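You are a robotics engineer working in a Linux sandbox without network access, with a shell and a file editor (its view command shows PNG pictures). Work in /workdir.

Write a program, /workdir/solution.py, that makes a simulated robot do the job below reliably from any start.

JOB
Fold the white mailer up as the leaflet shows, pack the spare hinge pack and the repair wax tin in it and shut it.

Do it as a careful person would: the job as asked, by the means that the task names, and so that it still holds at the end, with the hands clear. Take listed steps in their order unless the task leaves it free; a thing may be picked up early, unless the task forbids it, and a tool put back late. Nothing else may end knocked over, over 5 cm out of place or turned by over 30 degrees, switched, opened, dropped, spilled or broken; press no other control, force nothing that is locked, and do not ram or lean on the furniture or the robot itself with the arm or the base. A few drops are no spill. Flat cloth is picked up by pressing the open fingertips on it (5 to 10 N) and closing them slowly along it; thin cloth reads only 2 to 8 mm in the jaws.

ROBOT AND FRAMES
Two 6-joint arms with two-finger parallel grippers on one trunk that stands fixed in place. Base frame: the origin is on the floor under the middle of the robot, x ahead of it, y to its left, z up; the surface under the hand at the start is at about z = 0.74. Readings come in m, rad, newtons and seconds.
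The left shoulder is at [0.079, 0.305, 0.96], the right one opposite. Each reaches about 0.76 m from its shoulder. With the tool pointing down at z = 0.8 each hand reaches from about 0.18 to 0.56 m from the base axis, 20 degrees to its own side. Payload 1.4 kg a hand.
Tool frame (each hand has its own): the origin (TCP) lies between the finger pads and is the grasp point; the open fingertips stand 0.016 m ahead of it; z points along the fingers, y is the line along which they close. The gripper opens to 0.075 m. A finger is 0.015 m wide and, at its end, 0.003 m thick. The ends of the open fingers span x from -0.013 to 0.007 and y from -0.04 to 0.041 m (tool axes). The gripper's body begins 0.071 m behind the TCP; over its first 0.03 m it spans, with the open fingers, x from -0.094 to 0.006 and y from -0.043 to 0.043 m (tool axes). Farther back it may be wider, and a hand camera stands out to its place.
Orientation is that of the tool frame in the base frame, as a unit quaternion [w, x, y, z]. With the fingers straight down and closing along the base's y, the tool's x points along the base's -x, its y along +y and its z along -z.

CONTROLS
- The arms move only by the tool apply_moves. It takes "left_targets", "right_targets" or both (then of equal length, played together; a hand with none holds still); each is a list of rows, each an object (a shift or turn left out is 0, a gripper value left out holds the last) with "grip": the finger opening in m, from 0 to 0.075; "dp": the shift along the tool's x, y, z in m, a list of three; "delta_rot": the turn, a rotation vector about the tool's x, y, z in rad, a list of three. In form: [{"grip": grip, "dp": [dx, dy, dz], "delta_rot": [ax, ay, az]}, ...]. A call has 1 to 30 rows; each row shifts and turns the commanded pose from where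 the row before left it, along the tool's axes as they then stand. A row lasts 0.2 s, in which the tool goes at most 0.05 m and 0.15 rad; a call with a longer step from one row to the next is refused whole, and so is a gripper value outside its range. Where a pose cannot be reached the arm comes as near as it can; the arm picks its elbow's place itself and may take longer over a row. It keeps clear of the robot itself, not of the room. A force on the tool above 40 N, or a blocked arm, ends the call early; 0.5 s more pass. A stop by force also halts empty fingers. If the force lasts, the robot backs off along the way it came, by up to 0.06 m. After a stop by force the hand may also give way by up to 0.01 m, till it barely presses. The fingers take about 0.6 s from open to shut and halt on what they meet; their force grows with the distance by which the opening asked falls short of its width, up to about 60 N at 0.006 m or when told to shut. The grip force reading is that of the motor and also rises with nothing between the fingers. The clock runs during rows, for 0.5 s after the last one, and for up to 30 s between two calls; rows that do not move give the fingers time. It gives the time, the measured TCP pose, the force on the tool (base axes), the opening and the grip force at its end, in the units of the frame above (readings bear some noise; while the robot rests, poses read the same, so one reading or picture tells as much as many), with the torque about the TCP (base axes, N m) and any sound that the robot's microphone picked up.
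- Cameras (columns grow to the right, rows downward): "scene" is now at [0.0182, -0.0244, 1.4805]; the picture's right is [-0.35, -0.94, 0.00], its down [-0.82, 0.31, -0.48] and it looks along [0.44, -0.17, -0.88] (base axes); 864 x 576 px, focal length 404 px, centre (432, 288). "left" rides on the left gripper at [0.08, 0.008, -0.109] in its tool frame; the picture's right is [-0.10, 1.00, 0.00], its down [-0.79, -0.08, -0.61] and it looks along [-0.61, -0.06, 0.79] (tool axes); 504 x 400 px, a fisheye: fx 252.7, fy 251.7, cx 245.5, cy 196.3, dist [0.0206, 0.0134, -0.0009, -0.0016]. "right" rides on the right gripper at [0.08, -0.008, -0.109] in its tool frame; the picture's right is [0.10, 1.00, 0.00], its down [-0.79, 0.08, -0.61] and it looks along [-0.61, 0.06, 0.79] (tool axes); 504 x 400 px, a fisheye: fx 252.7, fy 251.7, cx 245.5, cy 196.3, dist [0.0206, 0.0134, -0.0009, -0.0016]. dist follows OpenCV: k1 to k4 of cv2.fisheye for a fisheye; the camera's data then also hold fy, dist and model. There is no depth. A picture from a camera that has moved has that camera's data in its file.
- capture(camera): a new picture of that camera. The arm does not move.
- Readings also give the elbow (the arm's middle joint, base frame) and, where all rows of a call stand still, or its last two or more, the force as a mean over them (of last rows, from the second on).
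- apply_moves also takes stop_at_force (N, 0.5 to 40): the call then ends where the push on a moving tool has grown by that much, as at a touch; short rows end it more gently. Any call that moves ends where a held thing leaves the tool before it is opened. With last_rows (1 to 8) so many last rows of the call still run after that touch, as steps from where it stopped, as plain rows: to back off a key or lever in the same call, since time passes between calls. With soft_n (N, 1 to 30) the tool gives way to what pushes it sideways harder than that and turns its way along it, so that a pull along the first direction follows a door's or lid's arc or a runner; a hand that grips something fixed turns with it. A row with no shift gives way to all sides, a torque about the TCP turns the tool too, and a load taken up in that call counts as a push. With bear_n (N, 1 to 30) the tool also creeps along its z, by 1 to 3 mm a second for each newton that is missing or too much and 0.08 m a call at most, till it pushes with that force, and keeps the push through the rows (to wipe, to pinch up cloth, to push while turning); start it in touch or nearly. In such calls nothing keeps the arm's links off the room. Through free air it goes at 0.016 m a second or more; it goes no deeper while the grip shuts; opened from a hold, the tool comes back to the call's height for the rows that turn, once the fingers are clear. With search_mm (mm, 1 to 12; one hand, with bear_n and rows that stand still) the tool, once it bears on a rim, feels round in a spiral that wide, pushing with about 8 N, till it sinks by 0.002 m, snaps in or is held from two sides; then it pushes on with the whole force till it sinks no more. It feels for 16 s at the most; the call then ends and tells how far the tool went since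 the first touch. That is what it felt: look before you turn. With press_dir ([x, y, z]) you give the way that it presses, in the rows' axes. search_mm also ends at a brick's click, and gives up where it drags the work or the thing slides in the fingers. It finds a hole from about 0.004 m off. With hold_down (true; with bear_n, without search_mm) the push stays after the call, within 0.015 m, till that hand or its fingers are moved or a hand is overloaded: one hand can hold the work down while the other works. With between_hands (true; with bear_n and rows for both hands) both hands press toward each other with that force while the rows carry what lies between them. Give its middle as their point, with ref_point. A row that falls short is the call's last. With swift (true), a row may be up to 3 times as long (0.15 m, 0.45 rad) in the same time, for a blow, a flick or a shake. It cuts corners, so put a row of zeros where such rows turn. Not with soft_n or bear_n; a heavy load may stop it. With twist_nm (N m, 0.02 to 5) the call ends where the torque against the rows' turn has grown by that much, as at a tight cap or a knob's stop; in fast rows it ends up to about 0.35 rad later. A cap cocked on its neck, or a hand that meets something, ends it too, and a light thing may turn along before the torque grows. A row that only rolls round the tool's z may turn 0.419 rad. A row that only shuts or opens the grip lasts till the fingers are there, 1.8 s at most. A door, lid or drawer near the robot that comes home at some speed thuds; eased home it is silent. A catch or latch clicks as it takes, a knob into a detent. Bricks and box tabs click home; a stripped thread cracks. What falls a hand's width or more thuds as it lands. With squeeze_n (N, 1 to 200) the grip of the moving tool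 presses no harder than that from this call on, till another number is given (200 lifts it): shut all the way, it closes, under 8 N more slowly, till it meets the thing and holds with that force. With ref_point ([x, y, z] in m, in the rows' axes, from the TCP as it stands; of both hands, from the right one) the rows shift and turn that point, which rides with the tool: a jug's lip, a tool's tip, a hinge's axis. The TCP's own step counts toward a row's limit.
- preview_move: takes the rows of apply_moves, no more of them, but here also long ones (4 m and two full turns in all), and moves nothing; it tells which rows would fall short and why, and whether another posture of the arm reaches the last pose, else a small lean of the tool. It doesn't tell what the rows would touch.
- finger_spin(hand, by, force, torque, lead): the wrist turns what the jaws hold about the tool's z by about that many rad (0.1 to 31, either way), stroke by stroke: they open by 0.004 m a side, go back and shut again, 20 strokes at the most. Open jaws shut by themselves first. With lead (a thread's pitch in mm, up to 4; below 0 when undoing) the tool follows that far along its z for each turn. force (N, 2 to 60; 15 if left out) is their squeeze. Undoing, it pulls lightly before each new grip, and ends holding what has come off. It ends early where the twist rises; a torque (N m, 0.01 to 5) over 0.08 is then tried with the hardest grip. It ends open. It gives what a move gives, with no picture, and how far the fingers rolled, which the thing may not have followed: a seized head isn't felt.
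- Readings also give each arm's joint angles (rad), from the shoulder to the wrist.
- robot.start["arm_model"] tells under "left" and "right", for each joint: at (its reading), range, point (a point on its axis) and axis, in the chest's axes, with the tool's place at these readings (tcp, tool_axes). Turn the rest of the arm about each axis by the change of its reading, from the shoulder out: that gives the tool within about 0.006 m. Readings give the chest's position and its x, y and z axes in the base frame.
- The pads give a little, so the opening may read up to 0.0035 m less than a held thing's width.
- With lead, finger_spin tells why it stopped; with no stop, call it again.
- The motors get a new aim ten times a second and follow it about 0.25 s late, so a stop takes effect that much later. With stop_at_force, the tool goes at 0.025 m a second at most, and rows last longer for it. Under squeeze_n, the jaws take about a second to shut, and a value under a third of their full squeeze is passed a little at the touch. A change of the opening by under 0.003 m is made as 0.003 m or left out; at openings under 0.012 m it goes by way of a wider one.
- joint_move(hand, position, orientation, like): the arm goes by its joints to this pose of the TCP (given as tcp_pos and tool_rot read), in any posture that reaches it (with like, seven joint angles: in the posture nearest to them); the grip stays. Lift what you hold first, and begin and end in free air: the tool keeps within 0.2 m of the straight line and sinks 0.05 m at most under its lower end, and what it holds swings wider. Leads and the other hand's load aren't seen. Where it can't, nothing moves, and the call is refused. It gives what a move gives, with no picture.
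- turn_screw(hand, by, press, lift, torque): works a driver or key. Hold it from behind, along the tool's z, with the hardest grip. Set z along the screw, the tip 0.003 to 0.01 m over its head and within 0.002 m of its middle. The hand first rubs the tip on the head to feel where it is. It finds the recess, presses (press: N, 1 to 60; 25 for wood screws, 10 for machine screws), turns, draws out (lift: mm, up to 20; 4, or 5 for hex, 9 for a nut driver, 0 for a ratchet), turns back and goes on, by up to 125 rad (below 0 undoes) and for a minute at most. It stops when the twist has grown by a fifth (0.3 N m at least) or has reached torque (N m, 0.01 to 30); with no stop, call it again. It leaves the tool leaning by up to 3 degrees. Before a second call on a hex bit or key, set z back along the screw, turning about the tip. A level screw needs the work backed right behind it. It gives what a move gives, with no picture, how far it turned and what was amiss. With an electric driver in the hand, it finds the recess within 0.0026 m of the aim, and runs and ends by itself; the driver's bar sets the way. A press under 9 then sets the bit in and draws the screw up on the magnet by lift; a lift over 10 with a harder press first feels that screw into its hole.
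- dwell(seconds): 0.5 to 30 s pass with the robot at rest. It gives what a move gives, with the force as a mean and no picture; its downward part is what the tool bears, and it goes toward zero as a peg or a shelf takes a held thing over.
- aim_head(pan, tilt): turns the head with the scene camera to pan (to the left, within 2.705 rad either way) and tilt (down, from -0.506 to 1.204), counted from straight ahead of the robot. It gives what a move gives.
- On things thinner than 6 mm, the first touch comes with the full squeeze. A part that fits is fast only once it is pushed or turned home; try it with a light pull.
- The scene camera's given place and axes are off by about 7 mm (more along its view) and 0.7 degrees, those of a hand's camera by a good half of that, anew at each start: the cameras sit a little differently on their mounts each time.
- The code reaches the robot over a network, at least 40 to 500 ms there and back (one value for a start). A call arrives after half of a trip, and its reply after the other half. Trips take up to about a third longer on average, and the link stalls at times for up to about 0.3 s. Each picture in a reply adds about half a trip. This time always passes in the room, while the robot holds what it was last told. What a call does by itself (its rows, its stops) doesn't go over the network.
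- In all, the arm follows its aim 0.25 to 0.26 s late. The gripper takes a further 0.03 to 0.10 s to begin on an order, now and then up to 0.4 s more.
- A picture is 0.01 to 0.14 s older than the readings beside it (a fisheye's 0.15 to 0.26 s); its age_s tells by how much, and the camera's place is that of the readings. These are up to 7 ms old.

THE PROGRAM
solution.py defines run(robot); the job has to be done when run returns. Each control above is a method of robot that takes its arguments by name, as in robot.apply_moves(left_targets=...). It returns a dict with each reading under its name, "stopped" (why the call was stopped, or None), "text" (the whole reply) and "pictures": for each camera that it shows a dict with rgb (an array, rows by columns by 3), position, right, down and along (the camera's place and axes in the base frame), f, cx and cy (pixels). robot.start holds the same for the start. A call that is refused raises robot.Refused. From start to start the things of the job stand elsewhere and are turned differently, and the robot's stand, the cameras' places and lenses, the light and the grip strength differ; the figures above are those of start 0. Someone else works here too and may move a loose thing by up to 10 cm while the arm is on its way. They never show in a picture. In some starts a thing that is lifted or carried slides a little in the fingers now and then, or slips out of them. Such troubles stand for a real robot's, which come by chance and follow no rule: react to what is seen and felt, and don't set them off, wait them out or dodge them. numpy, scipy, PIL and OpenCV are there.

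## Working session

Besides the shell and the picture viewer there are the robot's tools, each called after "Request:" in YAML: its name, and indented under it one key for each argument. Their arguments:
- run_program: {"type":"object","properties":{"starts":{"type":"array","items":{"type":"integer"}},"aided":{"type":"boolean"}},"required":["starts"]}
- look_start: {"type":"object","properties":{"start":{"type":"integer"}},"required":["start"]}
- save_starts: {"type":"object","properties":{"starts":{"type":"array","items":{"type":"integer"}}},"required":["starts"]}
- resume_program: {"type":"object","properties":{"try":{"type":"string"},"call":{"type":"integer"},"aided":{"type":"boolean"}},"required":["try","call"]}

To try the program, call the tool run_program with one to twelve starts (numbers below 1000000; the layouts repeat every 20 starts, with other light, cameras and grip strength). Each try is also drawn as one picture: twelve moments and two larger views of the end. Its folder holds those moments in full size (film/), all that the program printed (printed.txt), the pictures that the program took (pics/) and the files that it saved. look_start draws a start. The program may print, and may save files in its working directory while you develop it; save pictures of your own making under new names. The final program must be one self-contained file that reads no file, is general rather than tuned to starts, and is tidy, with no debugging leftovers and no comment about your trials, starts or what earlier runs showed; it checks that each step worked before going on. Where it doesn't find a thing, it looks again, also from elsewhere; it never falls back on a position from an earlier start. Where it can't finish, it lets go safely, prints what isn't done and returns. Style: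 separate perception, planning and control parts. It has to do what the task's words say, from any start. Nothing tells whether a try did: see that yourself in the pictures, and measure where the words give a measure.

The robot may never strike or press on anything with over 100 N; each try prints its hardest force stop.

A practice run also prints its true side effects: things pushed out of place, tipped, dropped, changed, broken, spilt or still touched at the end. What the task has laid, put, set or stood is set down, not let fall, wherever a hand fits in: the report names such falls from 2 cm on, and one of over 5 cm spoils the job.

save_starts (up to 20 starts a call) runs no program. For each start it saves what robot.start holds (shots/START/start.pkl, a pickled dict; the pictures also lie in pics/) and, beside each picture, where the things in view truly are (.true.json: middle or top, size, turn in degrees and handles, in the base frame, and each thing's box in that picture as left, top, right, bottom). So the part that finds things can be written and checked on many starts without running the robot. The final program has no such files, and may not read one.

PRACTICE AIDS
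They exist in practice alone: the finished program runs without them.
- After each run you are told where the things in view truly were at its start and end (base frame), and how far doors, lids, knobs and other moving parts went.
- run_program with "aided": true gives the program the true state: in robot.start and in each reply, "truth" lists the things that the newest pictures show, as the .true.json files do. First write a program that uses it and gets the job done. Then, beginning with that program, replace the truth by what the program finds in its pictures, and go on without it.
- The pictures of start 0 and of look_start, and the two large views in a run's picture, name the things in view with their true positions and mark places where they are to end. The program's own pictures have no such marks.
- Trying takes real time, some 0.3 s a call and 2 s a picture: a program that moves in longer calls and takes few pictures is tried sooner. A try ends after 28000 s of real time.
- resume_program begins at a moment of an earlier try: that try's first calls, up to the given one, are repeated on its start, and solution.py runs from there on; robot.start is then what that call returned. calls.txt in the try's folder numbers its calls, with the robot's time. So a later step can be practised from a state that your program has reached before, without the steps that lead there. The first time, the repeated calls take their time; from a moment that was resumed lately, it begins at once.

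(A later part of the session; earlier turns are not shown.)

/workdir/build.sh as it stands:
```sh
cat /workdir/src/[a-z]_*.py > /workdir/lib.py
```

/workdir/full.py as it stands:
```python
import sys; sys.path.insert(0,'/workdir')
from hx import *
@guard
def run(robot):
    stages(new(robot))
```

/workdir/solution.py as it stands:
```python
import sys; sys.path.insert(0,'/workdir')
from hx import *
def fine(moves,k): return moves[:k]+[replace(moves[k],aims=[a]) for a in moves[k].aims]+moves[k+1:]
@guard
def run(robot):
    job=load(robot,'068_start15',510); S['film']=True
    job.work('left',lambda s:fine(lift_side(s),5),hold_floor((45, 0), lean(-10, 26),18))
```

```bash
cd /workdir && cat src/g_job.py
```

```text
# ----------------------------------------------------------------------- job

class Job:
    def __init__(self, robot):
        self.body = Body(robot)
        self.hands = self.body.hands
        self.head = self.blind = self.mailer = None
        self.folds = dict.fromkeys(PANELS, 0.0)
        self.locked = ["base"]

    # Coming and going

    def go(self, posture_angles, *names):
        self.body.move({name: posture(self.hands[name].arm, posture_angles, None) for name in names}, pace=0.045)

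    def park(self, *names):
        self.go(PARKED, *names)
        for name in names:
            self.body.anchor(name)

    def back_off(self, name):
        """Let a hand relax and let go, and draw it back along its fingers or, failing that, upward."""
        hand = self.hands[name]
        for upward in (False, True):
            here = hand.here()
            ways = [here.moved(UP * distance if upward else behind(here, distance)) for distance in (0.09, 0.05, 0.02)]
            try:
                if hand.width > hand.grip + 0.001:
                    opened = here.moved(0, grip=min(hand.width + 0.02, 0.075))
                    self.body.move({name: [here, opened]}, pace=0.015, wait=3)
                away = next((aim for aim in ways if hand.arm.readings_for(aim.tool) is not None), here)
                return self.body.move({name: [here, away]}, pace=0.015)
            except Trouble as trouble:
                print(f"on the way back, {trouble}")

    def retire(self, name, *postures):
        """Bring a hand from its work to its parking place."""
        self.back_off(name)
        for posture_angles in (*postures, PARKED, PARKED):
            try:
                self.go(posture_angles, name)
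                if posture_angles == PARKED:
                    return self.body.anchor(name)
            except Trouble as trouble:
                print(f"on the way back, {trouble}")
        raise Trouble(f"the {name} hand can't be parked")

    @contextmanager
    def using(self, name, *way_back):
        """Whatever befalls a hand's work, the hand is parked afterwards; pictures then tell what was achieved."""
        try:
            yield
        except Trouble as trouble:
            print(trouble)
        finally:
            self.retire(name, *way_back)

    def site(self, side):
        return Site(self.mailer, side, self.folds)

    def work(self, *steps):
        """Follow steps, each a hand's name, its plan and what the plan needs; then park the hands, the last one first."""
        with ExitStack() as parking:
            busy = set()
            for name, plan, *needs in steps:
                if name not in busy:
                    busy.add(name)
                    parking.enter_context(self.using(name, READY))
                    self.go(READY, name)
                self.body.play(name, plan(self.site(name), *needs))

    # Looking

    def look(self):
        picture = self.body.picture("scene")
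        if self.head is not None:
            picture.place = self.head
        return picture

    def look_from(self, name):
        hand, picture = self.hands[name], self.body.picture(name)
        picture.place = hand.tool() @ inverse(hand.arm.tool(hand.q)) @ picture.place @ nudge(hand.arm.errors[12:])
        return picture

    def find_blank(self):
        for _ in range(2):
            found = locate_blank(self.look())
            if found:
                self.mailer = found[0]
                return found[1]
            self.park(*SIDES)
        raise Trouble("the flat mailer isn't in sight")

    def survey(self):
        """Use the flat blank as a gauge for the head camera and for both arms."""
        for _ in range(3):
            self.head = self.find_blank()
            blank, good = self.mailer, True
            for name, hand in self.hands.items():
                views = []
                for q in LOOKOUTS:
                    self.body.move({name: posture(hand.arm, q)}, pace=0.045, wait=2)
                    views.append(HandView(self.body.picture(name), hand.q, hand.ways))
                self.park(name)
                good &= calibrate_arm(hand.arm, views, blank) >= 5
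            self.find_blank()
            if good and np.abs(difference(blank, self.mailer)).max() < 0.004:
                return
        raise Trouble("the arms could not be gauged against the flat mailer")

    def find(self, thing):
        for _ in range(2):
            found = find_thing(self.look(), thing)
            if found is not None:
                return found
            self.park(*SIDES)
        raise Trouble(f"the {thing.name} isn't in sight")

    def observe(self, *guesses, **loose):
        """See where the mailer is and how it is folded; guesses name folds that may have changed, loose their ranges."""
        free = [name for name in self.folds if name not in self.locked]
        guesses = [{**self.folds, **guess} for guess in (*guesses, {})]
        self.mailer, self.folds, matched = follow_mailer(self.look(), self.blind, self.mailer, guesses, loose, free)
        return matched

    def observe_lid(self):
        """From above, a lid that stands ajar looks much like a shut one; so a hand looks from the side."""
        guesses = [{**self.folds, "back": 90, "lid": lid, "tuck": tuck} for lid, tuck in ((90, 98), (70, 108), (48, 58), (0, 45))]
        self.observe(*guesses)
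        with self.using("right", READY):
            self.go(READY, "right")
            self.body.play("right", side_view(self.site("right")))
            picture = self.look_from("right")
            dark = picture.blue < 0.4 * np.percentile(picture.blue, 95)
            self.folds = follow_mailer(picture, dark, self.mailer, guesses, dict(lid=(0, 93), tuck=(30, 110)), ["lid", "tuck"])[1]

    # Making room

    def slide(self, name, start, end, force):
        """Press a fingertip on something and draw it over the bench."""
        hand, way = self.hands[name], unit(end - start)
        first, last = (from_above(hand.arm, point) for point in (start, end))
        if first is None or last is None:
            raise Trouble(f"{np.round(start, 3)} is out of reach")
        pull = force * (0.6 * way - UP)
        with self.using(name):
            self.body.play(name, press(first, force, UP * 0.04) + [Move([first.moved(0, push=pull), last.moved(0, push=pull)], pace=0.012)])
            for _ in range(2):
                short = np.clip((end - hand.tip()) @ way, 0, 0.02)
                if short > 0.003:
                    last = last.moved(way * short, push=pull)
                    self.body.move({name: last}, pace=0.012, wait=1)

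    def swing_blank(self, angle):
        name, aims = plan_swing({name: hand.arm for name, hand in self.hands.items()}, self.mailer, angle)
        back = unit(aims[-2].point - aims[-1].point) * 0.008
        with self.using(name):
            self.body.play(name, arrive(aims[0], UP * 0.04) + [Move([aims[0].moved(0, push=-2 * UP)] + aims[1:], pace=0.012),
                                                               Move([aims[-1].moved(back, push=np.zeros(3))], wait=0)])

    def set_aside(self, thing):
        """Slide a thing out of the blank's way, to where its hand can take it later."""
        spot = np.array([0.41, -0.43 * SIDES[thing.hand], BENCH])
        for _ in range(4):
            place = self.find(thing)[:3, 3]
            if np.abs(place - spot).max() < 0.035:
                return
            self.slide(thing.hand, place + UP * thing.size[2], spot + UP * thing.size[2], 5)
        raise Trouble(f"the {thing.name} could not be moved aside")

    def square_blank(self):
        """Slide and turn the flat blank until it lies before the robot with its lid pointing away."""
        for _ in range(30):
            self.find_blank()
            middle, angle = carry(self.mailer, BLANK_MIDDLE), wrap(yaw_of(FRONT_PLACE) - yaw_of(self.mailer))
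            straight = abs(angle) < 0.05
            spot = carry(FRONT_PLACE, BLANK_MIDDLE) if abs(angle) < 0.3 else TURNING_SPOT
            if np.linalg.norm(middle - spot) > (0.009 if straight else 0.022):
                self.slide("right" if middle[1] < 0 else "left", middle + UP * CARD / 1000, spot + UP * CARD / 1000, 14)
            elif not straight:
                self.swing_blank(angle)
            else:
                return
        raise Trouble("the flat mailer could not be brought into place")

    def prepare(self):
        self.body.call("aim_head", pan=0, tilt=1.1)
        self.park(*SIDES)
        self.survey()
        first = self.mailer
        for thing in (PACK, TIN):
            self.set_aside(thing)
        self.square_blank()
        if np.linalg.norm(carry(first, BLANK_MIDDLE) - carry(self.mailer, BLANK_MIDDLE)) > 0.1:
            self.survey()
        self.blind = blind_spots(self.look(), self.mailer)
        self.observe()

    # Folding

    def keep_in_place(self, target):
        """Take the mailer by its front wall to the target if it stands off it."""
        for _ in range(3):
            off = difference(target, self.mailer)
            if np.linalg.norm(off[:2]) < 0.012 and abs(off[5]) < 0.08:
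                return
            self.work(("left", hold_front_wall, target))
            self.observe(front=(60, 105))
        raise Trouble("the mailer could not be brought into place")

    def stand_wall(self, wall):
        lift_hold, push_hold = (("left", hold_flat, *table[wall]) for table in (LIFT_HOLD, PUSH_HOLD))
        push = {"front": push_front_wall, "back": push_back_wall}[wall]
        guesses = [{"base": 0, wall: angle} for angle in (86, 50, 20, 0)]
        guesses += [{"base": angle, wall: angle} for angle in range(8, 36, 3) if wall == "back"]
        top, pushed = 154, False
        for _ in range(8):
            angle = self.folds[wall]
            if angle > 83:
                return
            if angle < 9:
                self.work(lift_hold, ("right", lift_wall, wall))
            else:
                if pushed and angle < 70:
                    self.work(lift_hold, ("right", flatten_ear, wall, angle, 50))
                top, pushed = min(top + 5 * (angle > 70), 164), True
                self.work(push_hold, ("right", push, top))
            self.observe(*guesses, **{wall: (0, 110)}, **{f"{side}_{wall}_ear": (-60, 30) for side in SIDES if pushed})
        raise Trouble(f"the {wall} wall doesn't stand")

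    def fold_ear(self, side, wall):
        ear, push = f"{side}_{wall}_ear", {"front": push_front_ear, "back": push_back_ear}[wall]
        for top in (168, 172, 176):
            self.keep_in_place(BOX_PLACE)
            self.work((OTHER[side], hold_front_wall), (side, push, top))
            self.observe({ear: 93}, back=(60, 100), **{ear: (-45, 125)})
            if self.folds[ear] > 80:
                return
        raise Trouble(f"the {side} {wall} ear doesn't stay in")

    def straighten_back(self):
        for _ in range(2):
            if self.folds["back"] < 83:
                self.work(("left", straighten_back_wall))
                self.observe({"back": 86}, back=(60, 100))

    def fold_side(self, side):
        outer, top, inner = (f"{side}_{part}" for part in ("outer", "top", "inner"))
        other, clicks = OTHER[side], self.body.clicks
        for _ in range(8):
            if side == "right":
                self.straighten_back()
            self.keep_in_place(BOX_PLACE)
            if self.folds[outer] < 9:
                self.work((other, hold_front_wall), (other, tip_box, 7), (side, lift_side), (other, tip_box, 0))
                self.observe({outer: 20}, **{outer: (0, 45)})
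            else:
                self.work((other, hold_floor, *ROLL_HOLD), (side, roll_side), (other, leave_floor), (side, pinch_side))
                self.observe({outer: 90, top: 84, inner: 96}, *({outer: 50, top: 55, inner: angle} for angle in (52, 25, 5)),
                             {outer: 45, top: 3, inner: 3}, **{outer: (0, 90), inner: (0, 105)})
            if self.folds[outer] > 80:
                break
        else:
            raise Trouble(f"the {side} side doesn't stay rolled")
        walls = [outer, top, inner, f"{side}_front_ear", f"{side}_back_ear"]
        self.folds.update(dict.fromkeys(walls, 90.0))
        self.locked += walls
        for _ in range(3):
            self.work((side, seat_side))
            self.observe()
            if self.body.clicks - clicks >= 2:
                return
            self.work((side, lock_side))
            self.observe()
        raise Trouble(f"the {side} side's tabs didn't click home")

    # Packing

    def in_box(self, thing):
        place = find_thing(self.look(), thing, BENCH + CARD / 1000, self.mailer[:3, 3])
        return place is not None and np.all(np.abs(self.site("right").local(place[:3, 3])[:2]) < (85, 50))

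    def fetch(self, thing, place):
        """Take a thing into the box, once the hand's own camera has seen it lie still."""
        name, hand = thing.hand, self.hands[thing.hand]
        for _ in range(3):
            around = grasp(hand.arm, place, thing)
            self.body.move({name: around.moved(UP * 0.05, free=True)}, pace=0.04, wait=2)
            before, place = place, find_thing(self.look_from(name), thing, near=place[:3, 3])
            if place is None:
                raise Trouble(f"the {thing.name} is no longer under the hand")
            if np.linalg.norm(place[:3, 3] - before[:3, 3]) < 0.012:
                break
        try:
            self.body.play(name, put_in(self.site(name), around, thing))
        except Trouble:
            if hand.width > hand.grip + 0.01 and hand.tip()[2] > BENCH + 0.02:
                site = self.site(name)
                rise = UP * (BENCH + 0.11 - hand.tip()[2])
                self.body.move({name: hand.here().moved(rise)}, squeeze_n=12)
                self.body.play(name, put_aside(site))
            raise

    def pack(self, thing):
        for _ in range(4):
            self.keep_in_place(BOX_PLACE)
            place = self.find(thing)
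            with self.using(thing.hand, READY):
                self.fetch(thing, place)
            self.observe()
            if self.in_box(thing):
                return
        raise Trouble(f"the {thing.name} isn't in the mailer")

    # Shutting

    def fold_wing(self, side):
        wing = side + "_wing"
        for top in (170, 174, 177):
            if self.folds[wing] > 86:
                return
            self.keep_in_place(BOX_PLACE)
            self.work((OTHER[side], hold_floor, *WING_HOLD), (side, push_wing, top))
            self.observe({wing: 93}, **{wing: (-10, 125)})
        if self.folds[wing] <= 86:
            raise Trouble(f"the lid's {side} wing doesn't stay in")

    def fold_tuck(self):
        for top in (83, 85, 90):
            self.keep_in_place(BOX_PLACE)
            self.work(("left", hold_side_wall), ("right", bend_tuck, top))
            self.observe({"tuck": 45}, tuck=(-10, 80))
            if self.folds["tuck"] > 35:
                return
        raise Trouble("the tuck flap doesn't stay bent")

    def shut(self):
        for _ in range(4):
            if self.folds["lid"] < 20:
                self.keep_in_place(BOX_PLACE)
            if self.folds["lid"] > 60:
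                self.work(("right", press_lid, min(self.folds["lid"], 85)))
            else:
                self.work(("left", hold_side_wall), ("right", shut_lid))
            self.observe_lid()
            if self.folds["lid"] > 86:
                return
        raise Trouble("the lid doesn't stay shut")

    def stages(self):
        yield "laying the blank out", self.prepare
        yield "standing the front wall up", lambda: self.stand_wall("front")
        yield "standing the back wall up", lambda: (self.keep_in_place(BACK_PLACE), self.stand_wall("back"))
        for side in SIDES:
            for wall in ("back", "front"):
                yield f"folding the {side} {wall} ear in", lambda: self.fold_ear(side, wall)
        for side in SIDES:
            yield f"rolling the {side} side", lambda: self.fold_side(side)
        for thing in (PACK, TIN):
            yield f"packing the {thing.name}", lambda: self.pack(thing)
        for side in ("left", "right"):
            yield f"folding the lid's {side} wing in", lambda: self.fold_wing(side)
        yield "bending the tuck flap", self.fold_tuck
        yield "shutting the lid", self.shut


def run(robot):
    job = Job(robot)
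    for name, stage in job.stages():
        try:
            stage()
        except Trouble as trouble:
            print(f"Not done, from {name} on: {trouble}")
            return
    print("The mailer is folded, packed and shut.")
```

```bash
cd /workdir && sh build.sh && cp full.py solution.py && cat src/e_control.py src/f_planning.py
```

```text
# ------------------------------------------------------------------- control

STIFFNESS = np.array([80, 80, 80, 10, 10, 10.0])
DROOP = np.array([0, -5, -3, -1, 0, 0]) * 1e-3
FRICTION = np.array([5.3, 4.5, 11, 17.5, 19, 15]) * 1e-3
FRICTION_PER_LOAD = np.array([0, 6.0, 3.0, 5.0, 0, 0]) * 1e-3


@dataclass
class Aim:
    """Where the tool's point 'at' truly is to be, and with what force it is to push there.

    A free aim is reached by turning the joints evenly, any other one along a straight line.
    With 'effort' the hand pushes up to that much harder (N) where something holds it back.
    """
    point: np.ndarray
    rotation: np.ndarray
    at: np.ndarray = field(default_factory=TIP.copy)
    push: np.ndarray = field(default_factory=lambda: np.zeros(3))
    grip: float = None
    free: bool = False
    effort: float = 0

    @property
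    def tool(self):
        return pose(self.rotation, self.point - self.rotation @ self.at)

    def moved(self, shift, **changes):
        return replace(self, point=self.point + shift, **changes)


@dataclass
class Move:
    """A stretch of one hand's way, with what must be true at its end.

    pace is the longest step of one row; jaws is the range of the opening; slack is the greatest miss.
    """
    aims: list
    pace: float = 0.01
    wait: int = 1
    settle: bool = False
    squeeze: float = 200
    carrying: bool = False
    jaws: tuple = (-1, 1)
    slack: float = np.inf


class Hand:
    """Turns aims into commands for one soft arm, leading each joint by its friction and its load."""

    def __init__(self, name, reading):
        self.name, self.arm = name, Arm(name)
        self.read(reading)
        self.at, self.grip = TIP, self.width
        self.start_afresh()

    def start_afresh(self):
        """Take the measured pose as the commanded one, as the robot does after a stop."""
        self.command = self.arm.tool(self.q)
        self.goal, self.turning_point = self.q.copy(), self.q.copy()
        self.ways, self.trim, self.load, self.push = np.zeros(6), np.zeros(6), np.zeros(6), np.zeros(3)

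    def read(self, reading):
        self.q = self.arm.joints(pose(from_quaternion(reading[self.name + "_tool_rot"]), reading[self.name + "_tcp_pos"]))
        self.width, self.joint_angles = reading[self.name + "_width"], list(reading[self.name + "_joint angles"])

    def tool(self):
        return self.arm.true_tool(self.q, self.ways)

    def tip(self):
        return carry(self.tool(), self.at)

    def here(self):
        return Aim(self.tip(), self.arm.true_tool(self.goal)[:3, :3], self.at)

    def miss(self):
        """How far the working point is from where it was sent."""
        return self.tip() - carry(self.arm.true_tool(self.goal), self.at)

    def readings_for(self, aim):
        """Joint readings for an aim; the tool leans a little where the wrist is at its limit."""
        across = unit(np.cross(aim.point - self.arm.shoulder, UP)) * np.sign(self.arm.joints(aim.tool)[3])
        for lean in np.arange(0, 0.25, 0.01):
            q = self.arm.readings_for(replace(aim, rotation=turn(across * lean) @ aim.rotation).tool, 0.04)
            if q is not None:
                return q
        raise Trouble(f"the {self.name} hand can't reach {np.round(aim.point, 3)}")

    def rows_needed(self, aim, pace):
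        way = np.linalg.norm(aim.point - carry(self.arm.true_tool(self.goal), aim.at))
        swing = np.abs(self.readings_for(aim) - self.goal).max()
        squeeze = 0 if aim.grip is None else abs(aim.grip - self.grip)
        press = np.linalg.norm(aim.push - self.push)
        return int(np.ceil(max((way + 0.002 * press) / pace, swing / min(0.12, 6 * pace), squeeze / (2 * pace), press / 4, 0.5)))

    def friction(self, q):
        return FRICTION + BACKLASH + FRICTION_PER_LOAD * np.abs(self.arm.weight_torques(q))

    def lead(self, q):
        """The command that brings the joints to readings q."""
        moved = np.abs(q - self.turning_point) > 0.0015
        self.ways = np.where(moved, np.sign(q - self.turning_point), self.ways)
        self.turning_point = np.where(moved, q, self.turning_point)
        pushing = self.load + self.arm.levers(q, self.at) @ self.push / STIFFNESS
        ahead = q + DROOP + self.trim + self.friction(q) * self.ways + pushing
        return self.arm.tool(np.clip(ahead, JOINT_LOW + 0.005, JOINT_HIGH - 0.005))

    def commands(self, aim, count):
        """(commanded pose, grip) for each of count steps to the aim."""
        first, last = self.goal, self.readings_for(aim)
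        start = self.arm.true_tool(first)
        origin, spin = carry(start, aim.at), turn_vector(start[:3, :3].T @ aim.rotation)
        push, load, grip, steps = self.push, self.load, self.grip, []
        self.at = aim.at
        for u in np.arange(1, count + 1) / count:
            if aim.free:
                q = first + (last - first) * u
                self.trim = self.trim * (1 - u)
            else:
                between = replace(aim, point=origin + (aim.point - origin) * u, rotation=start[:3, :3] @ turn(spin * u))
                q = self.readings_for(between)
            self.push = push + (aim.push - push) * u
            self.load = load if aim.effort else load * (1 - u)
            self.grip = grip if aim.grip is None else grip + (aim.grip - grip) * u
            steps.append((self.lead(q), self.grip))
        self.goal = last
        return steps

    def take_up_load(self, before, limit):
        """From how the joints came from 'before' toward their goal, add the load that they met, up to limit (N)."""
        went = np.where(np.abs(self.q - before) > 0.002, np.sign(self.q - before), 0)
        short = self.goal + BACKLASH * self.ways - self.q
        sliding = short + self.friction(self.q) * (self.ways - went)
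        self.load = self.load + np.where(went != 0, sliding, np.where(np.sign(short) == self.ways, short, 0))
        levers = self.arm.levers(self.goal, self.at)
        force = np.linalg.solve(levers.T @ (levers / STIFFNESS[:, None]), levers.T @ self.load)
        self.load = self.load * min(1, limit / (np.linalg.norm(force) + 1e-9))
        self.ways, self.turning_point = np.where(went != 0, went, self.ways), self.q.copy()

    def correction(self):
        """A command that takes out what the joints still miss."""
        short = self.goal + BACKLASH * self.ways - self.q
        wrong = np.abs(short) > 0.002
        self.trim = self.trim + np.where(wrong & (np.sign(short) == self.ways), short, 0)
        self.ways = np.where(wrong, np.sign(short), self.ways)
        self.turning_point = self.goal.copy()
        return self.lead(self.goal), self.grip


class Body:
    """Both hands and the head."""

    def __init__(self, robot):
        self.robot = robot
        self.hands = {name: Hand(name, robot.start) for name in SIDES}
        self.clicks = 0

    def call(self, control, **arguments):
        try:
            reply = getattr(self.robot, control)(**arguments)
        except self.robot.Refused as refusal:
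            raise Trouble(f"{control} was refused: {refusal}") from refusal
        if "left_tcp_pos" in reply:
            for hand in self.hands.values():
                hand.read(reply)
            self.clicks += sum(line.count("click") for line in re.findall(r"heard.*", reply["text"]))
        return reply

    def picture(self, camera):
        return Picture(self.call("capture", camera=camera)["pictures"][camera])

    def move(self, paths, pace=0.02, wait=0, **options):
        """Take each hand named in paths through its aims; pace is the longest step of one row."""
        paths = {name: path if isinstance(path, list) else [path] for name, path in paths.items()}
        steps = {name: [] for name in paths}
        for i in range(max(map(len, paths.values()))):
            aims = {name: path[min(i, len(path) - 1)] for name, path in paths.items()}
            count = max(self.hands[name].rows_needed(aim, pace) for name, aim in aims.items())
            for name, aim in aims.items():
                steps[name] += self.hands[name].commands(aim, count)
        self.send({name: s + s[-1:] * wait for name, s in steps.items()}, **options)

    def play(self, name, moves):
        hand = self.hands[name]
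        for move in moves:
            if move.aims[0].effort:
                for aim in move.aims:
                    self.labour(name, aim)
            else:
                self.move({name: move.aims}, move.pace, move.wait, carrying=move.carrying, squeeze_n=move.squeeze)
            if move.settle:
                self.settle(name)
            if not move.jaws[0] <= hand.width <= move.jaws[1]:
                raise Trouble(f"the {name} hand's jaws stand at {hand.width * 1000:.1f} mm")
            if np.linalg.norm(hand.miss()) > move.slack:
                raise Trouble(f"the {name} hand is held back by {np.linalg.norm(hand.miss()) * 1000:.0f} mm")

    def labour(self, name, aim):
        """Take a hand to its aim against a load that isn't known."""
        hand = self.hands[name]
        for _ in range(3):
            before = hand.q
            self.move({name: aim}, pace=0.008, wait=1)
            hand.take_up_load(before, aim.effort)
            if np.linalg.norm(hand.miss()) < 0.004:
                break

    def settle(self, name):
        """Bring a hand that hangs in free air exactly to its aim."""
        hand = self.hands[name]
        for _ in range(3):
            if np.linalg.norm(hand.miss()) > 0.002:
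                self.send({name: [hand.correction()] * 2})

    def anchor(self, name):
        """Rows are relative, so give a hand in free air its commanded pose outright."""
        hand = self.hands[name]
        self.call("joint_move", hand=name, position=hand.command[:3, 3].tolist(),
                  orientation=to_quaternion(hand.command[:3, :3]).tolist(), like=hand.joint_angles)

    def rows(self, steps):
        """Cut the way through the commanded poses into rows that the robot takes."""
        rows, now = [], {name: self.hands[name].command for name in steps}
        for together in zip(*steps.values()):
            ways = {name: difference(now[name], tool) for name, (tool, _) in zip(steps, together)}
            parts = 1 + int(max(max(np.linalg.norm(w[:3]) / 0.048, np.linalg.norm(w[3:]) / 0.145) for w in ways.values()))
            rows += [{name: (now[name] @ nudge(ways[name] * (k + 1) / parts), grip)
                      for name, (_, grip) in zip(steps, together)} for k in range(parts)]
            now = {name: rows[-1][name][0] for name in steps}
        return rows

    def send(self, steps, carrying=False, **options):
        """Play the commanded poses. Card that slides out of the jaws doesn't end the move, unless it is carried."""
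        rows = self.rows(steps)
        while rows:
            targets = {name + "_targets": [] for name in steps}
            for row in rows[:30]:
                for name, (tool, grip) in row.items():
                    step = difference(self.hands[name].command, tool)
                    self.hands[name].command = tool
                    targets[name + "_targets"].append({"dp": step[:3].tolist(), "delta_rot": step[3:].tolist(),
                                                       "grip": float(np.clip(grip, 0, 0.075))})
            reply = self.call("apply_moves", **targets, **options)
            slipped = re.search(r"row (\d+).*left the tool", reply["stopped"] or "")
            if slipped and not carrying:
                for name in steps:
                    self.hands[name].command = self.hands[name].arm.tool(self.hands[name].q)
                rows = self.rows({name: [row[name] for row in rows[int(slipped[1]) - 1:]] for name in steps})
            elif reply["stopped"] or "out of reach" in reply["text"]:
                for name in steps:
                    self.hands[name].start_afresh()
                    if not reply["stopped"]:
                        self.anchor(name)
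                raise Trouble(f"a move was cut short: {reply['stopped'] or 'out of reach'}")
            else:
                rows = rows[30:]


# ------------------------------------------------------------------ planning

FRONT_PLACE = on_bench(0.376, 0.04, np.radians(-88))
BACK_PLACE = on_bench(0.355, 0, np.radians(-98))
BOX_PLACE = on_bench(0.39, 0, -np.pi / 2)
TURNING_SPOT = np.array([0.39, 0, BENCH])
GYRATION = 0.157
PARKED = (-0.9, 0, 1.9, 1.2, 1.57, 0)
READY = (0.4, 0, 1.9, 1.2, 1.57, 0)
LOOKOUTS = ((0.0, 0.9, 1.4, 1.3, 1.0, 1.1), (0.0, 0.3, 2.5, 0.1, 0.7, 1.7), (1.0, 0.9, 1.2, 1.3, 1.4, 0.5),
            (0.4, 0.5, 2.1, 1.1, 0.9, -1.7), (0.1, 0.8, 1.2, 1.0, 0.9, -1.3), (0.9, 0.3, 2.4, -0.1, 2.2, -1.0),
            (0.4, 0.1, 2.5, -0.2, 2.1, -0.2), (1.0, 0.7, 1.8, -0.1, 2.3, 1.4))
CARD_IN_JAWS = (0.0012, 0.005)
ramp = np.interp


class Site:
    """One side of the mailer, for making aims in its frame (mm). The left side is mirrored into a right one."""

    def __init__(self, mailer, side="right", folds=None):
        self.mailer, self.side, self.mirror = mailer, side, np.array([SIDES[side], 1, 1])
        self.folds = {name.removeprefix(side + "_"): angle for name, angle in (folds or {}).items()}

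    def panel(self, name, **folds):
        """A panel's pose, with some folds other than they are now."""
        def full(part):
            return part if part in PANELS else "right_" + part

        now = {part: angle for part, angle in self.folds.items() if not part.startswith((OTHER[self.side], "base"))}
        return panel_poses({full(part): angle for part, angle in {**now, **folds}.items()})[full(name)]

    def way(self, vector):
        return self.mailer[:3, :3] @ (self.mirror * vector)

    def shift(self, *millimetres):
        return self.way(millimetres) / 1000

    def point(self, millimetres):
        return self.mailer[:3, 3] + self.shift(*millimetres)

    def local(self, point):
        return carry(inverse(self.mailer), point) * self.mirror * 1000

    def aim(self, point, along, camera, push=(0, 0, 0), grip=0.0, finger=None, effort=0):
        """The fingertips point 'along' with the camera toward 'camera'.

        With 'finger', the point is the inner edge of the open fingertip that lies that way.
        """
        rotation, at = axes(self.way(along), self.way(camera)), TIP.copy()
        if finger is not None:
            at[1] = np.sign(rotation[:, 1] @ self.way(finger)) * grip / 2
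        return Aim(self.point(point), rotation, at, self.way(push), grip, effort=effort)

    def aim_on(self, panel, point, along, camera, **more):
        """An aim that is fixed to a panel."""
        return self.aim(carry(panel, point), panel[:3, :3] @ along, panel[:3, :3] @ camera, **more)


def lean(x=0, y=0):
    """Downward, and by these degrees toward +x and +y."""
    return unit([np.tan(np.radians(x)), np.tan(np.radians(y)), -1])


def degrees_between(first, last, step):
    return np.linspace(first, last, 1 + max(1, int(np.ceil(abs(last - first) / step))))


def arrive(aim, offset):
    """From free air, by way of a point at this offset, to just short of an aim."""
    loose = replace(aim, push=np.zeros(3), effort=0)
    return [Move([loose.moved(offset, free=True)], pace=0.04, wait=0),
            Move([loose.moved(unit(offset) * 0.008)], pace=0.012, settle=True)]


def behind(aim, distance):
    return -aim.rotation[:, 2] * distance


def press(aim, force, offset):
    return arrive(aim, offset) + [Move([aim.moved(0, push=-3 * UP)], pace=0.004), Move([aim.moved(0, push=-force * UP)], slack=0.02)]


def posture(arm, q, grip=0.0):
    tool = arm.true_tool(np.array(q))
    return Aim(carry(tool, TIP), tool[:3, :3], grip=grip, free=True)


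def from_above(arm, point):
    """An aim for the shut fingers at a point, leaning outward as the reach demands, or None beyond the reach."""
    out = (point - arm.shoulder) * [1, 1, 0]
    lean, out = 200 * max(0, np.linalg.norm(out) - 0.45), unit(out)
    # At a great lean the camera must be beside the fingers, or it would meet the bench.
    aim = Aim(point, axes(out * sin(lean) - UP * cos(lean), -out if lean < 36 else np.cross(out, UP) * arm.sign), grip=0.0)
    return aim if all(arm.readings_for(aim.moved(UP * z).tool, 0.08) is not None for z in (0, 0.045)) else None


def edge_stroke(arm, blank, edge, outward, angle):
    """Aims for a fingertip on the bench that draws an edge of the flat blank round, and the turn that they give.

    The stroke never leads away from the robot: pushed that way, the soft arm digs its fingers in.
    """
    middle, way = carry(blank, BLANK_MIDDLE), np.sign(angle)
    lever = np.cross(outward, edge - middle)[2]
    if way * lever < 0.1:
        return [], 0
    pivot = middle + np.cross(outward, UP) * GYRATION ** 2 / lever
    aims, reached = [], 0
    for swept in np.r_[-way * 0.045, np.linspace(0, angle, 2 + int(abs(angle) / 0.06))]:
        spin = turn(UP * swept)
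        point, normal = pivot + spin @ (edge - pivot), spin @ outward
        heading, drift = unit(way * np.cross(UP, point - pivot)), pivot + spin @ (middle - pivot) - TURNING_SPOT
        aim, out = from_above(arm, point), (point - arm.shoulder) * [1, 1, 0]
        if (aim is None or point[0] < 0.27 or np.linalg.norm(out) > 0.62 or heading @ unit(out) > 0.1
                or np.linalg.norm(drift) > 0.09):
            break
        half_finger = np.abs(normal @ aim.rotation) @ [0.01, 0.003, 0]
        aims.append(aim.moved(normal * half_finger, push=2 * heading - 2 * UP))
        reached = abs(swept) if len(aims) > 1 else 0
    return aims, reached


def plan_swing(arms, blank, angle):
    """The hand and the stroke that turn the flat blank by as much of the angle as can be done at once."""
    name = "left" if angle > 0 else "right"
    edges = [((220, 63), (0, 1)), ((225, -62), (0, -1)), ((93, 288), (1, 0)), ((153.5, 222), (1, 0)),
             ((168, -100), (1, 0)), ((130, -129), (0.08, -1)), ((155, 121), (0.49, 0.87)), ((135, 159), (0.79, -0.61))]
    sites = [Site(blank, side) for side in SIDES]
    aims, reached = max((edge_stroke(arms[name], blank, site.point((*edge, 0)), site.way((*outward, 0)), angle)
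                         for edge, outward in edges for site in sites), key=lambda stroke: stroke[1])
    if not reached:
        raise Trouble("no edge of the flat mailer can be drawn round")
    return name, aims
```

```bash
cd /workdir && cat src/f_plans.py
```

```text
# Holding the mailer down

LIFT_HOLD = {"front": ((40, 25), (-25, 0), 20), "back": ((35, 5), (-25, 15), 18)}
PUSH_HOLD = {"front": ((92, 16), (-35, 0), 25), "back": ((195, 20), (-25, 0), 25, -Y)}
ROLL_HOLD = ((45, 0), (-10, 26), 18)
WING_HOLD = ((0, -15), (-14, 24), 20)


def hold_flat(site, point, tilts, force, camera=(0.4, -1, 0)):
    return press(site.aim((*point, CARD), lean(*tilts), camera), force, UP * 0.09)


def hold_floor(site, point, tilts, force):
    """A fingertip on the floor of the box, between its walls."""
    aim = site.aim((*point, CARD), lean(*tilts), -Y)
    return press(aim, force, behind(aim, 0.1))


def leave_floor(site):
    aim = site.aim((*ROLL_HOLD[0], CARD), lean(*ROLL_HOLD[1]), -Y)
    return [Move([aim, aim.moved(behind(aim, 0.1))], pace=0.015, wait=0)]


def hold_side_wall(site):
    aim = site.aim((105.5, -12, 68), lean(-32, 14), -Y)
    return press(aim, 22, behind(aim, 0.06))


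def on_front_wall(site, angle, grip=0.0, force=0):
    return site.aim(carry(site.panel("front", front=angle), (62, -108, CARD / 2)), lean(-25, 0), X, -force * UP, grip)


def hold_front_wall(site, target=None):
    """Pinch the front wall and stand it upright; with a target, first take the mailer there by it."""
    now = site.folds["front"]
    around = on_front_wall(site, now, 0.035)
    moves = arrive(around, UP * 0.06) + [Move([around, on_front_wall(site, now)], wait=3, jaws=CARD_IN_JAWS)]
    if target is not None:
        there = Site(target, site.side)
        moves += [Move([on_front_wall(where, now).moved(UP * 0.003) for where in (site, there)], pace=0.006, settle=True)]
        site = there
    return moves + [Move([on_front_wall(site, now), on_front_wall(site, max(now, 89), force=6)])]


def tip_box(site, angle):
    """With the front wall in the jaws, tip the box about this side's crease, so that the other side rises."""
    crease = pose(place=site.mirror * (0.1083, 0, 0))
    tipped = Site(site.mailer @ crease @ pose(turn(Y * np.radians(angle) * site.mirror[0])) @ inverse(crease), site.side)
    return [Move([on_front_wall(tipped, max(site.folds["front"], 89), force=2)], pace=0.005)]


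# The front and back walls

def pry_ear(site, y, tilt):
    """Press one open finger against a flat ear's cut edge and take the edge up along its arc."""
    crease, edge, top = 104.8, 168, 68

    def at(x, z, push=(0, 0, 0)):
        return site.aim((x, y, z), lean(-10, tilt), -Y, push, 0.07, X)

    def on_arc(angle):
        out, up = X * cos(angle) + UP * sin(angle), UP * cos(angle) - X * sin(angle)
        x, _, z = out * (edge - crease)
        return at(crease + x, 1 + z, 1.2 * up - out * ramp(angle, [22, 35, 60], [5, 3.5, 2]))

    first, last = at(edge + 6, 0), replace(on_arc(top), push=np.zeros(3))
    arc = [on_arc(angle) for angle in (3, 6, 10, 15, 20, *degrees_between(30, top, 13))]
    return arrive(first, UP * 0.04) + [
        Move([first, first.moved(0, push=-2.5 * UP)], pace=0.005),
        Move([at(edge, 0, (-5, 0, -2))], pace=0.004), Move([at(edge, 0.5, (-5, 0, 0))], pace=0.004),
        Move(arc, pace=0.008),
        Move([last.moved(site.shift(3, 0, 12)), last.moved(site.shift(55, 0, 6))], pace=0.012)]


def lift_wall(site, wall):
    """Raise the flat front or back wall a little, with its ear for a handle."""
    ear, way = wall + "_ear", {"front": -1, "back": 1}[wall]
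    bend, slant, top, tilt = {"front": (55, 10, 38, -10), "back": (50, 15, 66, 0)}[wall]

    def on_ear(angle, x, grip=0.0, ear_angle=bend):
        panel = site.panel(ear, **{wall: angle, ear: ear_angle})
        return site.aim_on(panel, (x, 107 * way, CARD / 2), (-cos(slant), -sin(slant), 0), -Y, grip=grip)

    now = max(site.folds[wall], 0)
    return pry_ear(site, 92 * way, tilt) + [
        Move([on_ear(now, 175, 0.05, 38), on_ear(now, 150, 0.04, 40), on_ear(now, 135, 0.03, 45), on_ear(now, 133, 0.012)]),
        Move([on_ear(now, 133)], wait=3, jaws=CARD_IN_JAWS),
        Move([on_ear(angle, 133) for angle in degrees_between(now, top, 13)], pace=0.008),
        Move([on_ear(0.55 * top, 133), on_ear(0.5 * top, 133, 0.02, 45), on_ear(0.45 * top, 180, 0.04, 38),
              on_ear(0.45 * top, 200, 0.02, 50)], pace=0.008),
        *flatten_ear(site, wall, 0.43 * top, 35)[1:]]


def flatten_ear(site, wall, angle, bend):
    """Press an ear back in line with its wall, or it would stop the wall at upright."""
    ear, way = wall + "_ear", {"front": -1, "back": 1}[wall]

    def on_ear(ear_angle, force=0):
        point = carry(site.panel(ear, **{wall: angle, ear: ear_angle}), (148, 80 * way, CARD))
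        return site.aim(point, lean(-25, min(8 * way, 0)), -Y, -force * UP)

    above = on_ear(bend).moved(UP * 0.03)
    return [Move([above.moved(UP * 0.03, free=True)], pace=0.04),
            Move([above, on_ear(bend), on_ear(15), on_ear(0, 1), on_ear(10).moved(UP * 0.03)], pace=0.012)]


def push_front_wall(site, top):
    """Get a fingertip under the raised front wall and fold it over to 'top', for it springs back."""
    def on_wall(angle, share=1.0, effort=0):
        panel = site.panel("front", front=angle)
        point = carry(panel, (-25, -ramp(angle, [15, 60], [129, 121]), ramp(angle, [15, 30, 60, 90], [-11, -10, -5, 0])))
        push = panel[:3, :3] @ [0, ramp(angle, [15, 45, 70], [4, 2.5, 0]), ramp(angle, [15, 30], [2.3, 4.5])]
        return site.aim(point, lean(-22, 15), (1, -0.1, 0), push * share, 0.07, -Y, effort)

    start = max(15, site.folds["front"] - 8)
    first = on_wall(start, 0).moved(site.shift(0, -9, 0))
    return arrive(first, UP * 0.05) + [
        Move([first]), Move([on_wall(start)], pace=0.008),
        Move([on_wall(angle) for angle in degrees_between(start, 90, 13)[1:]], pace=0.008, slack=0.025),
        Move([on_wall(angle, effort=9) for angle in (102, 114, 126, 138, top - 6, top)]),
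        Move([on_wall(130, 0.5), on_wall(100, 0), on_wall(70, 0), on_wall(70, 0).moved(UP * 0.03)])]


def push_back_wall(site, top):
    """Reach in behind the raised lid from the side and fold the back wall over to 'top'."""
    def on_wall(angle, share=1.0, aside=0, effort=0):
        panel, y = site.panel("back", back=angle), ramp(angle, [30, 80, 130], [222, 205, 128])
        point = carry(panel, (ramp(angle, [15, 30, 60, 130], [135, 130, 105, 85]) + aside, y,
                              ramp(angle, [30, 60, 120, 150], [-15, -20, -8, -3])))
        dip = ramp(angle, [30, 90, 150], [18, 25, 45])
        along = (-cos(dip), np.tan(np.radians(ramp(angle, [30, 75], [15, 0]))), -sin(dip))
        return site.aim(point, along, -Y, panel[:3, 2] * share * ramp(angle, [30, 60, 150], [0, 200, 280]) / (y - 66), effort=effort)

    start = np.clip(site.folds["back"] - 6, 20, 65)
    over = [angle for angle in (95, 110, 122, 134, 144) if angle < top - 4] + [top]
    return [Move([on_wall(max(start, 30), 0, 80).moved(0, free=True)], pace=0.04, wait=0),
            Move([on_wall(start, 0, 50), on_wall(start, 0)], pace=0.012),
            Move([on_wall(angle) for angle in degrees_between(start, 80, 15)[1:]], pace=0.012, slack=0.03),
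            Move([on_wall(angle, effort=9) for angle in over]),
            Move([on_wall(min(top, 130), 0.5), on_wall(min(top, 105), 0), on_wall(75, 0), on_wall(70, 0, 60)], pace=0.012)]


# The ears and the sides

def push_front_ear(site, top):
    def on_ear(angle, share=1):
        panel = site.panel("front_ear", front=max(site.folds["front"], 89), front_ear=angle)
        point = carry(panel, (ramp(angle, [30, 150], [150, 147]), -102.4, -5))
        return site.aim(point, lean(ramp(angle, [0, 90], [-8, -25]), 0), X, panel[:3, 2] * share * ramp(angle, [0, 160], [1.2, 2]))

    now = min(site.folds["front_ear"], 85)
    first = on_ear(now - 22, 0)
    return arrive(first, UP * 0.06) + [
        Move([first, *map(on_ear, degrees_between(now, 150, 18))], wait=2, slack=0.03),
        Move([on_ear(160), on_ear(top)], wait=2),
        Move([on_ear(angle, 0) for angle in (150, 120, 90, 65)] + [on_ear(65, 0).moved(UP * 0.04)], pace=0.015)]


def push_back_ear(site, top):
    """The finger comes in under the lid's wing and pushes low, where it tilts the back wall least."""
    def on_ear(angle, share=1):
        panel = site.panel("back_ear", back_ear=angle)
        point = carry(panel, (ramp(angle, [0, 90], [155, 150]), 80.4, ramp(angle, [90, 150], [-8, -3])))
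        along = lean(ramp(angle, [30, 80, 130], [-46, -34, -18]), ramp(angle, [0, 60, 130], [-3, 24, 32]))
        camera = (ramp(angle, [45, 130], [0, 1]), ramp(angle, [45, 130], [-1, -0.2]), 0)
        return site.aim(point, along, camera, panel[:3, 2] * share * ramp(angle, [0, 160], [1.2, 2]))

    now = min(site.folds["back_ear"], 85)
    first = on_ear(now - 18, 0)
    outside = first.moved(behind(first, 0.07))
    return [Move([outside.moved(site.shift(30, -120 * cos(max(now, 0)), 30), free=True), outside], pace=0.04, wait=0),
            Move([first], settle=True),
            Move([on_ear(angle) for angle in degrees_between(now, 150, 17)], wait=2, slack=0.03),
            Move([on_ear(160), on_ear(top)], wait=2),
            Move([on_ear(angle, 0) for angle in (150, 120, 90, 65)], pace=0.015)]


def straighten_back_wall(site):
    """Take the back wall by its ear and stand it upright."""
    def on_ear(wall, ear, grip=0.0, force=0):
        aim = site.aim_on(site.panel("back_ear", back=wall, back_ear=ear), (152, 108, CARD / 2), (-sin(38), -cos(38), 0), X, grip=grip)
        return aim.moved(0, push=-force * UP)

    wall, ear = site.folds["back"], site.folds["back_ear"]
    around = on_ear(wall, ear, 0.035)
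    return arrive(around, behind(around, 0.07)) + [
        Move([around, on_ear(wall, ear)], wait=3, jaws=CARD_IN_JAWS),
        Move([on_ear((wall + 91) / 2, 91), on_ear(91, 90), on_ear(91, 90, force=8)], pace=0.006)]


def on_flap(site, outer, rolled=0, share=1):
    """The inner finger behind a side flap's inner wall; as that rolls over, the outer finger backs the outer wall."""
    top, slope = min(0.9 * rolled, 95), outer + rolled
    panel = site.panel("inner", outer=outer, top=top, inner=rolled - top)
    point = carry(panel, (ramp(slope, [20, 60, 200, 240], [232, 226, 226, 236]), -5, ramp(rolled, [0, 70], [-6, 0])))
    grip = ramp(slope, [45, 80], [0, 70])
    if rolled >= 90:
        grip = min(grip, ramp(rolled, [90, 108, 125, 180], [124, 116, 112, 111]) - point[0])
    push = (panel[:3, 2] * (ramp(rolled, [0, 80, 110, 150], [3, 3.5, 3, 0]) if rolled else 1.5)
            - X * ramp(rolled, [40, 80, 110, 130], [0, 1.5, 1.5, 0]))
    along = lean(ramp(slope, [20, 90, 150], [-40, -8, 0]), ramp(slope, [20, 60], [12, 28]))
    return site.aim(point, along, -Y, push * share, grip / 1000, -X)


def raise_flap(site, start, end, rolled=0):
    first = on_flap(site, start, rolled, 0)
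    outside = first.moved(site.shift(40, 0, 0))
    return arrive(outside, UP * 0.06) + [
        Move([outside, first], pace=0.015),
        Move([on_flap(site, outer, rolled) for outer in degrees_between(start, end, 13)[1:]])]


def lift_side(site):
    """Bend the flat side flap of the tipped box, so that it stays clear of the bench."""
    last = on_flap(site, 30, share=0)
    return raise_flap(site, 11, 58) + [Move([on_flap(site, 42, share=0), last, last.moved(site.shift(45, 0, 0))], pace=0.015)]


def regain_side(site):
    """After a side has sprung back from its roll, the outer finger stands it up and the inner one comes down on it."""
    def on_outer(angle, tilts, force, grip=0.072):
        point = carry(site.panel("outer", outer=angle), (165, -5, 0))
        return site.aim(point, lean(*tilts), -Y, -force * X, grip, X)

    now = site.folds["outer"]
    first = on_outer(now - 12, (-42, 18), 0).moved(UP * 0.008)
    return arrive(first, site.shift(20, 0, 50)) + [
        Move([first, *(on_outer(angle, (ramp(angle, [50, 90], [-42, -30]), 22), 3) for angle in degrees_between(now, 90, 13))], pace=0.008),
        Move([on_outer(90, (-15, 26), 3, 0.062), on_outer(90, (0, 28), 2, 0.055)], pace=0.006, slack=0.02)]


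def astride(site, grip, z, force=0):
    """The fingers on both sides of a rolled side, the outer one flat against it."""
    return site.aim((110 - max(grip, 0.009) * 500, -5, z), lean(0, 28), -Y, -force * UP, grip)


def roll_side(site):
    """Stand the raised side flap up and roll its inner wall over the ears, ending astride the wall."""
    bent = site.folds["top"] + site.folds["inner"]
    bent = min(bent, 120) if bent > 25 else 0
    moves = regain_side(site) if bent > 75 else raise_flap(site, min(site.folds["outer"] - 1, 70), 90, bent)
    for stretch in ((15, 30, 45, 60, 75, 90), (105, 120), (135, 150)):
        if bent <= 75 or stretch[-1] > 120:
            moves += [Move([on_flap(site, 90, rolled) for rolled in stretch if rolled > bent], pace=0.008, slack=0.027)]
    return moves + [Move([astride(site, 0.032, 12)], pace=0.004)]


def pinch_side(site):
    """From astride a rolled side, pinch it shut; then hold it lightly and draw its tabs down into their slots."""
    return [Move([astride(site, 0.006, 12), astride(site, 0, 13)], pace=0.002, wait=2, jaws=(0.006, 0.0105)),
            Move([astride(site, 0, 17)], wait=3, squeeze=12),
            Move([astride(site, 0, 15, 18)], pace=0.005, wait=2, squeeze=12),
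            Move([astride(site, 0, 15, 4)], squeeze=12), Move([astride(site, 0.03, 15).moved(site.shift(10, 0, 0))], pace=0.02, wait=3)]


def lock_side(site):
    def around(z):
        return astride(site, 0.036, z).moved(site.shift(8, 0, 0))

    return arrive(around(75), UP * 0.025) + [Move([around(15)], slack=0.02), *pinch_side(site)]


def seat_side(site):
    aim = site.aim((104, -8, 70), lean(0, 14), X, grip=0.03)
    return press(aim, 20, behind(aim, 0.05))


# Packing

def grasp(arm, place, thing):
    """Open fingers low on both sides of a thing, leaning as they will in the box."""
    out = unit((place[:3, 3] - arm.shoulder) * [1, 1, 0])
    way = out if thing is TIN else place[:3, 0] * np.sign(place[:3, 0] @ out)
    return Aim(place[:3, 3] + UP * 0.007 + way * 0.005, axes(way * sin(28) - UP * cos(28), -way), grip=0.075)


def put_in(site, around, thing):
    """Take a thing from the bench, past the lid's wing, and set it down on its side of the box."""
    def over(point, force=0, grip=0.0):
        return site.aim(point, lean(0, 28), -Y, -force * UP, grip)

    def holding(aims, **more):
        return Move(aims, squeeze=12, carrying=True, jaws=(thing.size[1] - 0.006, thing.size[1] + 0.004), **more)

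    held = around.moved(0, grip=0.0)
    return [Move([around.moved(UP * 0.025)], pace=0.012, settle=True), Move([around], slack=0.008),
            holding([held], wait=5), holding([held.moved(UP * 0.025)], pace=0.012),
            holding([over((230, -20, 35)), over((190, -20, 98)), over((38, -10, 98)), over((38, 10, 85))], pace=0.02, settle=True),
            holding([over((38, 10, 20))], slack=0.015), holding([over((38, 10, 10), 2)], pace=0.005, slack=0.012),
            Move([over((38, 10, 10), grip=0.063)], wait=3), Move([over((38, 10, 40), grip=0.063)], pace=0.015)]


def put_aside(site):
    """Set what the hand holds down on the bench, beside the box."""
    def over(x, z, force=0, grip=0.0):
        return site.aim((x, ramp(z, [30, 110], [20, -20]), z), lean(0, 28), -Y, -force * UP, grip)

    return [Move([over(230, 110), over(260, 30)], pace=0.02, squeeze=12), Move([over(260, 7, 2)], pace=0.005, squeeze=12),
            Move([over(260, 7, grip=0.075)], wait=3)]


# The lid

def push_wing(site, top):
    """One finger takes the wing round while the other comes to back the lid."""
    def on_wing(angle, share=1):
        lid, panel = site.panel("lid"), site.panel("wing", wing=angle)
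        point = carry(panel, (ramp(angle, [0, 90], [144, 141]), 192, ramp(angle, [0, 70], [-6, 0])))
        before_lid = (point - carry(lid, (97, 192, 0))) @ lid[:3, 2]
        grip = ramp(angle, [20, 70], [0, 70]) if angle < 90 else min(70, before_lid + ramp(angle, [90, 110, 130], [16, 8, 2]))
        return site.aim(point, lid[:3, :3] @ [-cos(41), -sin(41), ramp(angle, [0, 60], [0.15, 0])], UP,
                        panel[:3, 2] * share * ramp(angle, [0, 110, 150], [2.5, 2, 0]), grip / 1000, -Y)

    now = min(site.folds["wing"], 85)
    first, last = on_wing(now - 15, 0), on_wing(80, 0)
    return [Move([first.moved(site.shift(90, -80 * cos(now), 30), free=True), first.moved(site.shift(60, 0, 20))], pace=0.03, wait=0),
            Move([first], pace=0.015, settle=True),
            Move([on_wing(angle) for angle in degrees_between(now, 105, 15)], pace=0.008, slack=0.03),
            Move([on_wing(angle) for angle in (120, 135, 150)], pace=0.008),
            Move([on_wing(160), on_wing(top)], pace=0.004, wait=2),
            Move([on_wing(140, 0), on_wing(110, 0), last, last.moved(site.shift(40, -15, 20))], pace=0.015)]


def bend_tuck(site, top):
    """Pinch the tuck flap by its corner and turn it about its crease."""
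    slant, now = 63, site.folds["tuck"]

    def on_tuck(angle, grip=0.0, short=0):
        point = (66 + short * sin(slant), 293 + short * cos(slant), CARD / 2)
        return site.aim_on(site.panel("tuck", tuck=angle), point, (-sin(slant), -cos(slant), 0), (-cos(slant), sin(slant), 0), grip=grip)

    rest = 0.55 * top
    return [Move([on_tuck(now, 0.05, 90).moved(0, free=True), on_tuck(now, 0.05, 20), on_tuck(now, 0.05)], pace=0.03, settle=True),
            Move([on_tuck(now)], wait=3, jaws=CARD_IN_JAWS),
            Move([on_tuck(angle) for angle in degrees_between(now, top, 15)], pace=0.008),
            Move([on_tuck(rest + 18), on_tuck(rest + 2), on_tuck(rest, 0.035), on_tuck(rest, 0.035, 40)], pace=0.012)]


def shut_lid(site):
    """The open fingers fork over lid and tuck flap, steer the flap in behind the front wall and press the lid home."""
    def fork(lid, tuck, off=0, effort=6):
        folds = dict(back=ramp(lid, [0, 15], [site.folds["back"], 91]), lid=lid, tuck=tuck)
        panel, point = site.panel("lid", **folds), carry(site.panel("tuck", **folds), (-10, 303, -1 - off))
        tilt, slant = ramp(tuck, [62, 75, 110], [0, 7, 27]), ramp(lid, [0, 50], [32, 22])
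        across = Y * cos(tilt) + UP * sin(tilt)
        grip = min(72, (carry(panel, (0, 200, -1)) - point) @ panel[:3, 2] / (across @ panel[:3, 2])) if lid > 20 and effort else 72
        push = (0, ramp(lid, [20, 45, 57], [-0.8, 1, 3]), ramp(lid, [0, 45], [-1.5, -2])) if effort else (0, 0, 0)
        return site.aim(point, np.cross(across, X) * cos(slant) - X * sin(slant), X, push, grip / 1000, -Y, effort)

    lid, tuck = site.folds["lid"], site.folds["tuck"]
    first = fork(lid, tuck, off=15, effort=0)
    way = ((5, tuck + 5), (18, tuck + 10), (32, tuck / 2 + 37), (42, 66), (48, 75), (52, 86),
           (54, 98), (56, 110), (60, 111), (64, 111), (68, 110))
    return [Move([first.moved(site.shift(100, -20, 50), free=True), first.moved(UP * 0.03), first], pace=0.03),
            Move([fork(*step) for step in way if step[0] > min(lid, 45) and step[1] > tuck], slack=0.012),
            *press_lid(site, 68)[2:]]


def press_lid(site, start):
    def on_lid(angle, force):
        point = carry(site.panel("lid", back=90, lid=angle), (-10, 232, -1))
        return site.aim(point, lean(-22, ramp(angle, [68, 78, 90], [20, 10, 5])), X, -force * UP, 0.072, Y)

    return arrive(on_lid(start, 0), UP * 0.04) + [
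        Move([on_lid(max(angle, start), force)], pace=0.006) for angle, force in ((start, 3), (78, 4), (90, 5), (92, 12), (92, 0))]


def side_view(site):
    """The hand's camera looks across the box, where a lid that stands ajar shows against the bench."""
    return [Move([site.aim((215, -20, 75), lean(-5, 15), X, grip=0.075).moved(0, free=True)], pace=0.04, wait=3)]
```

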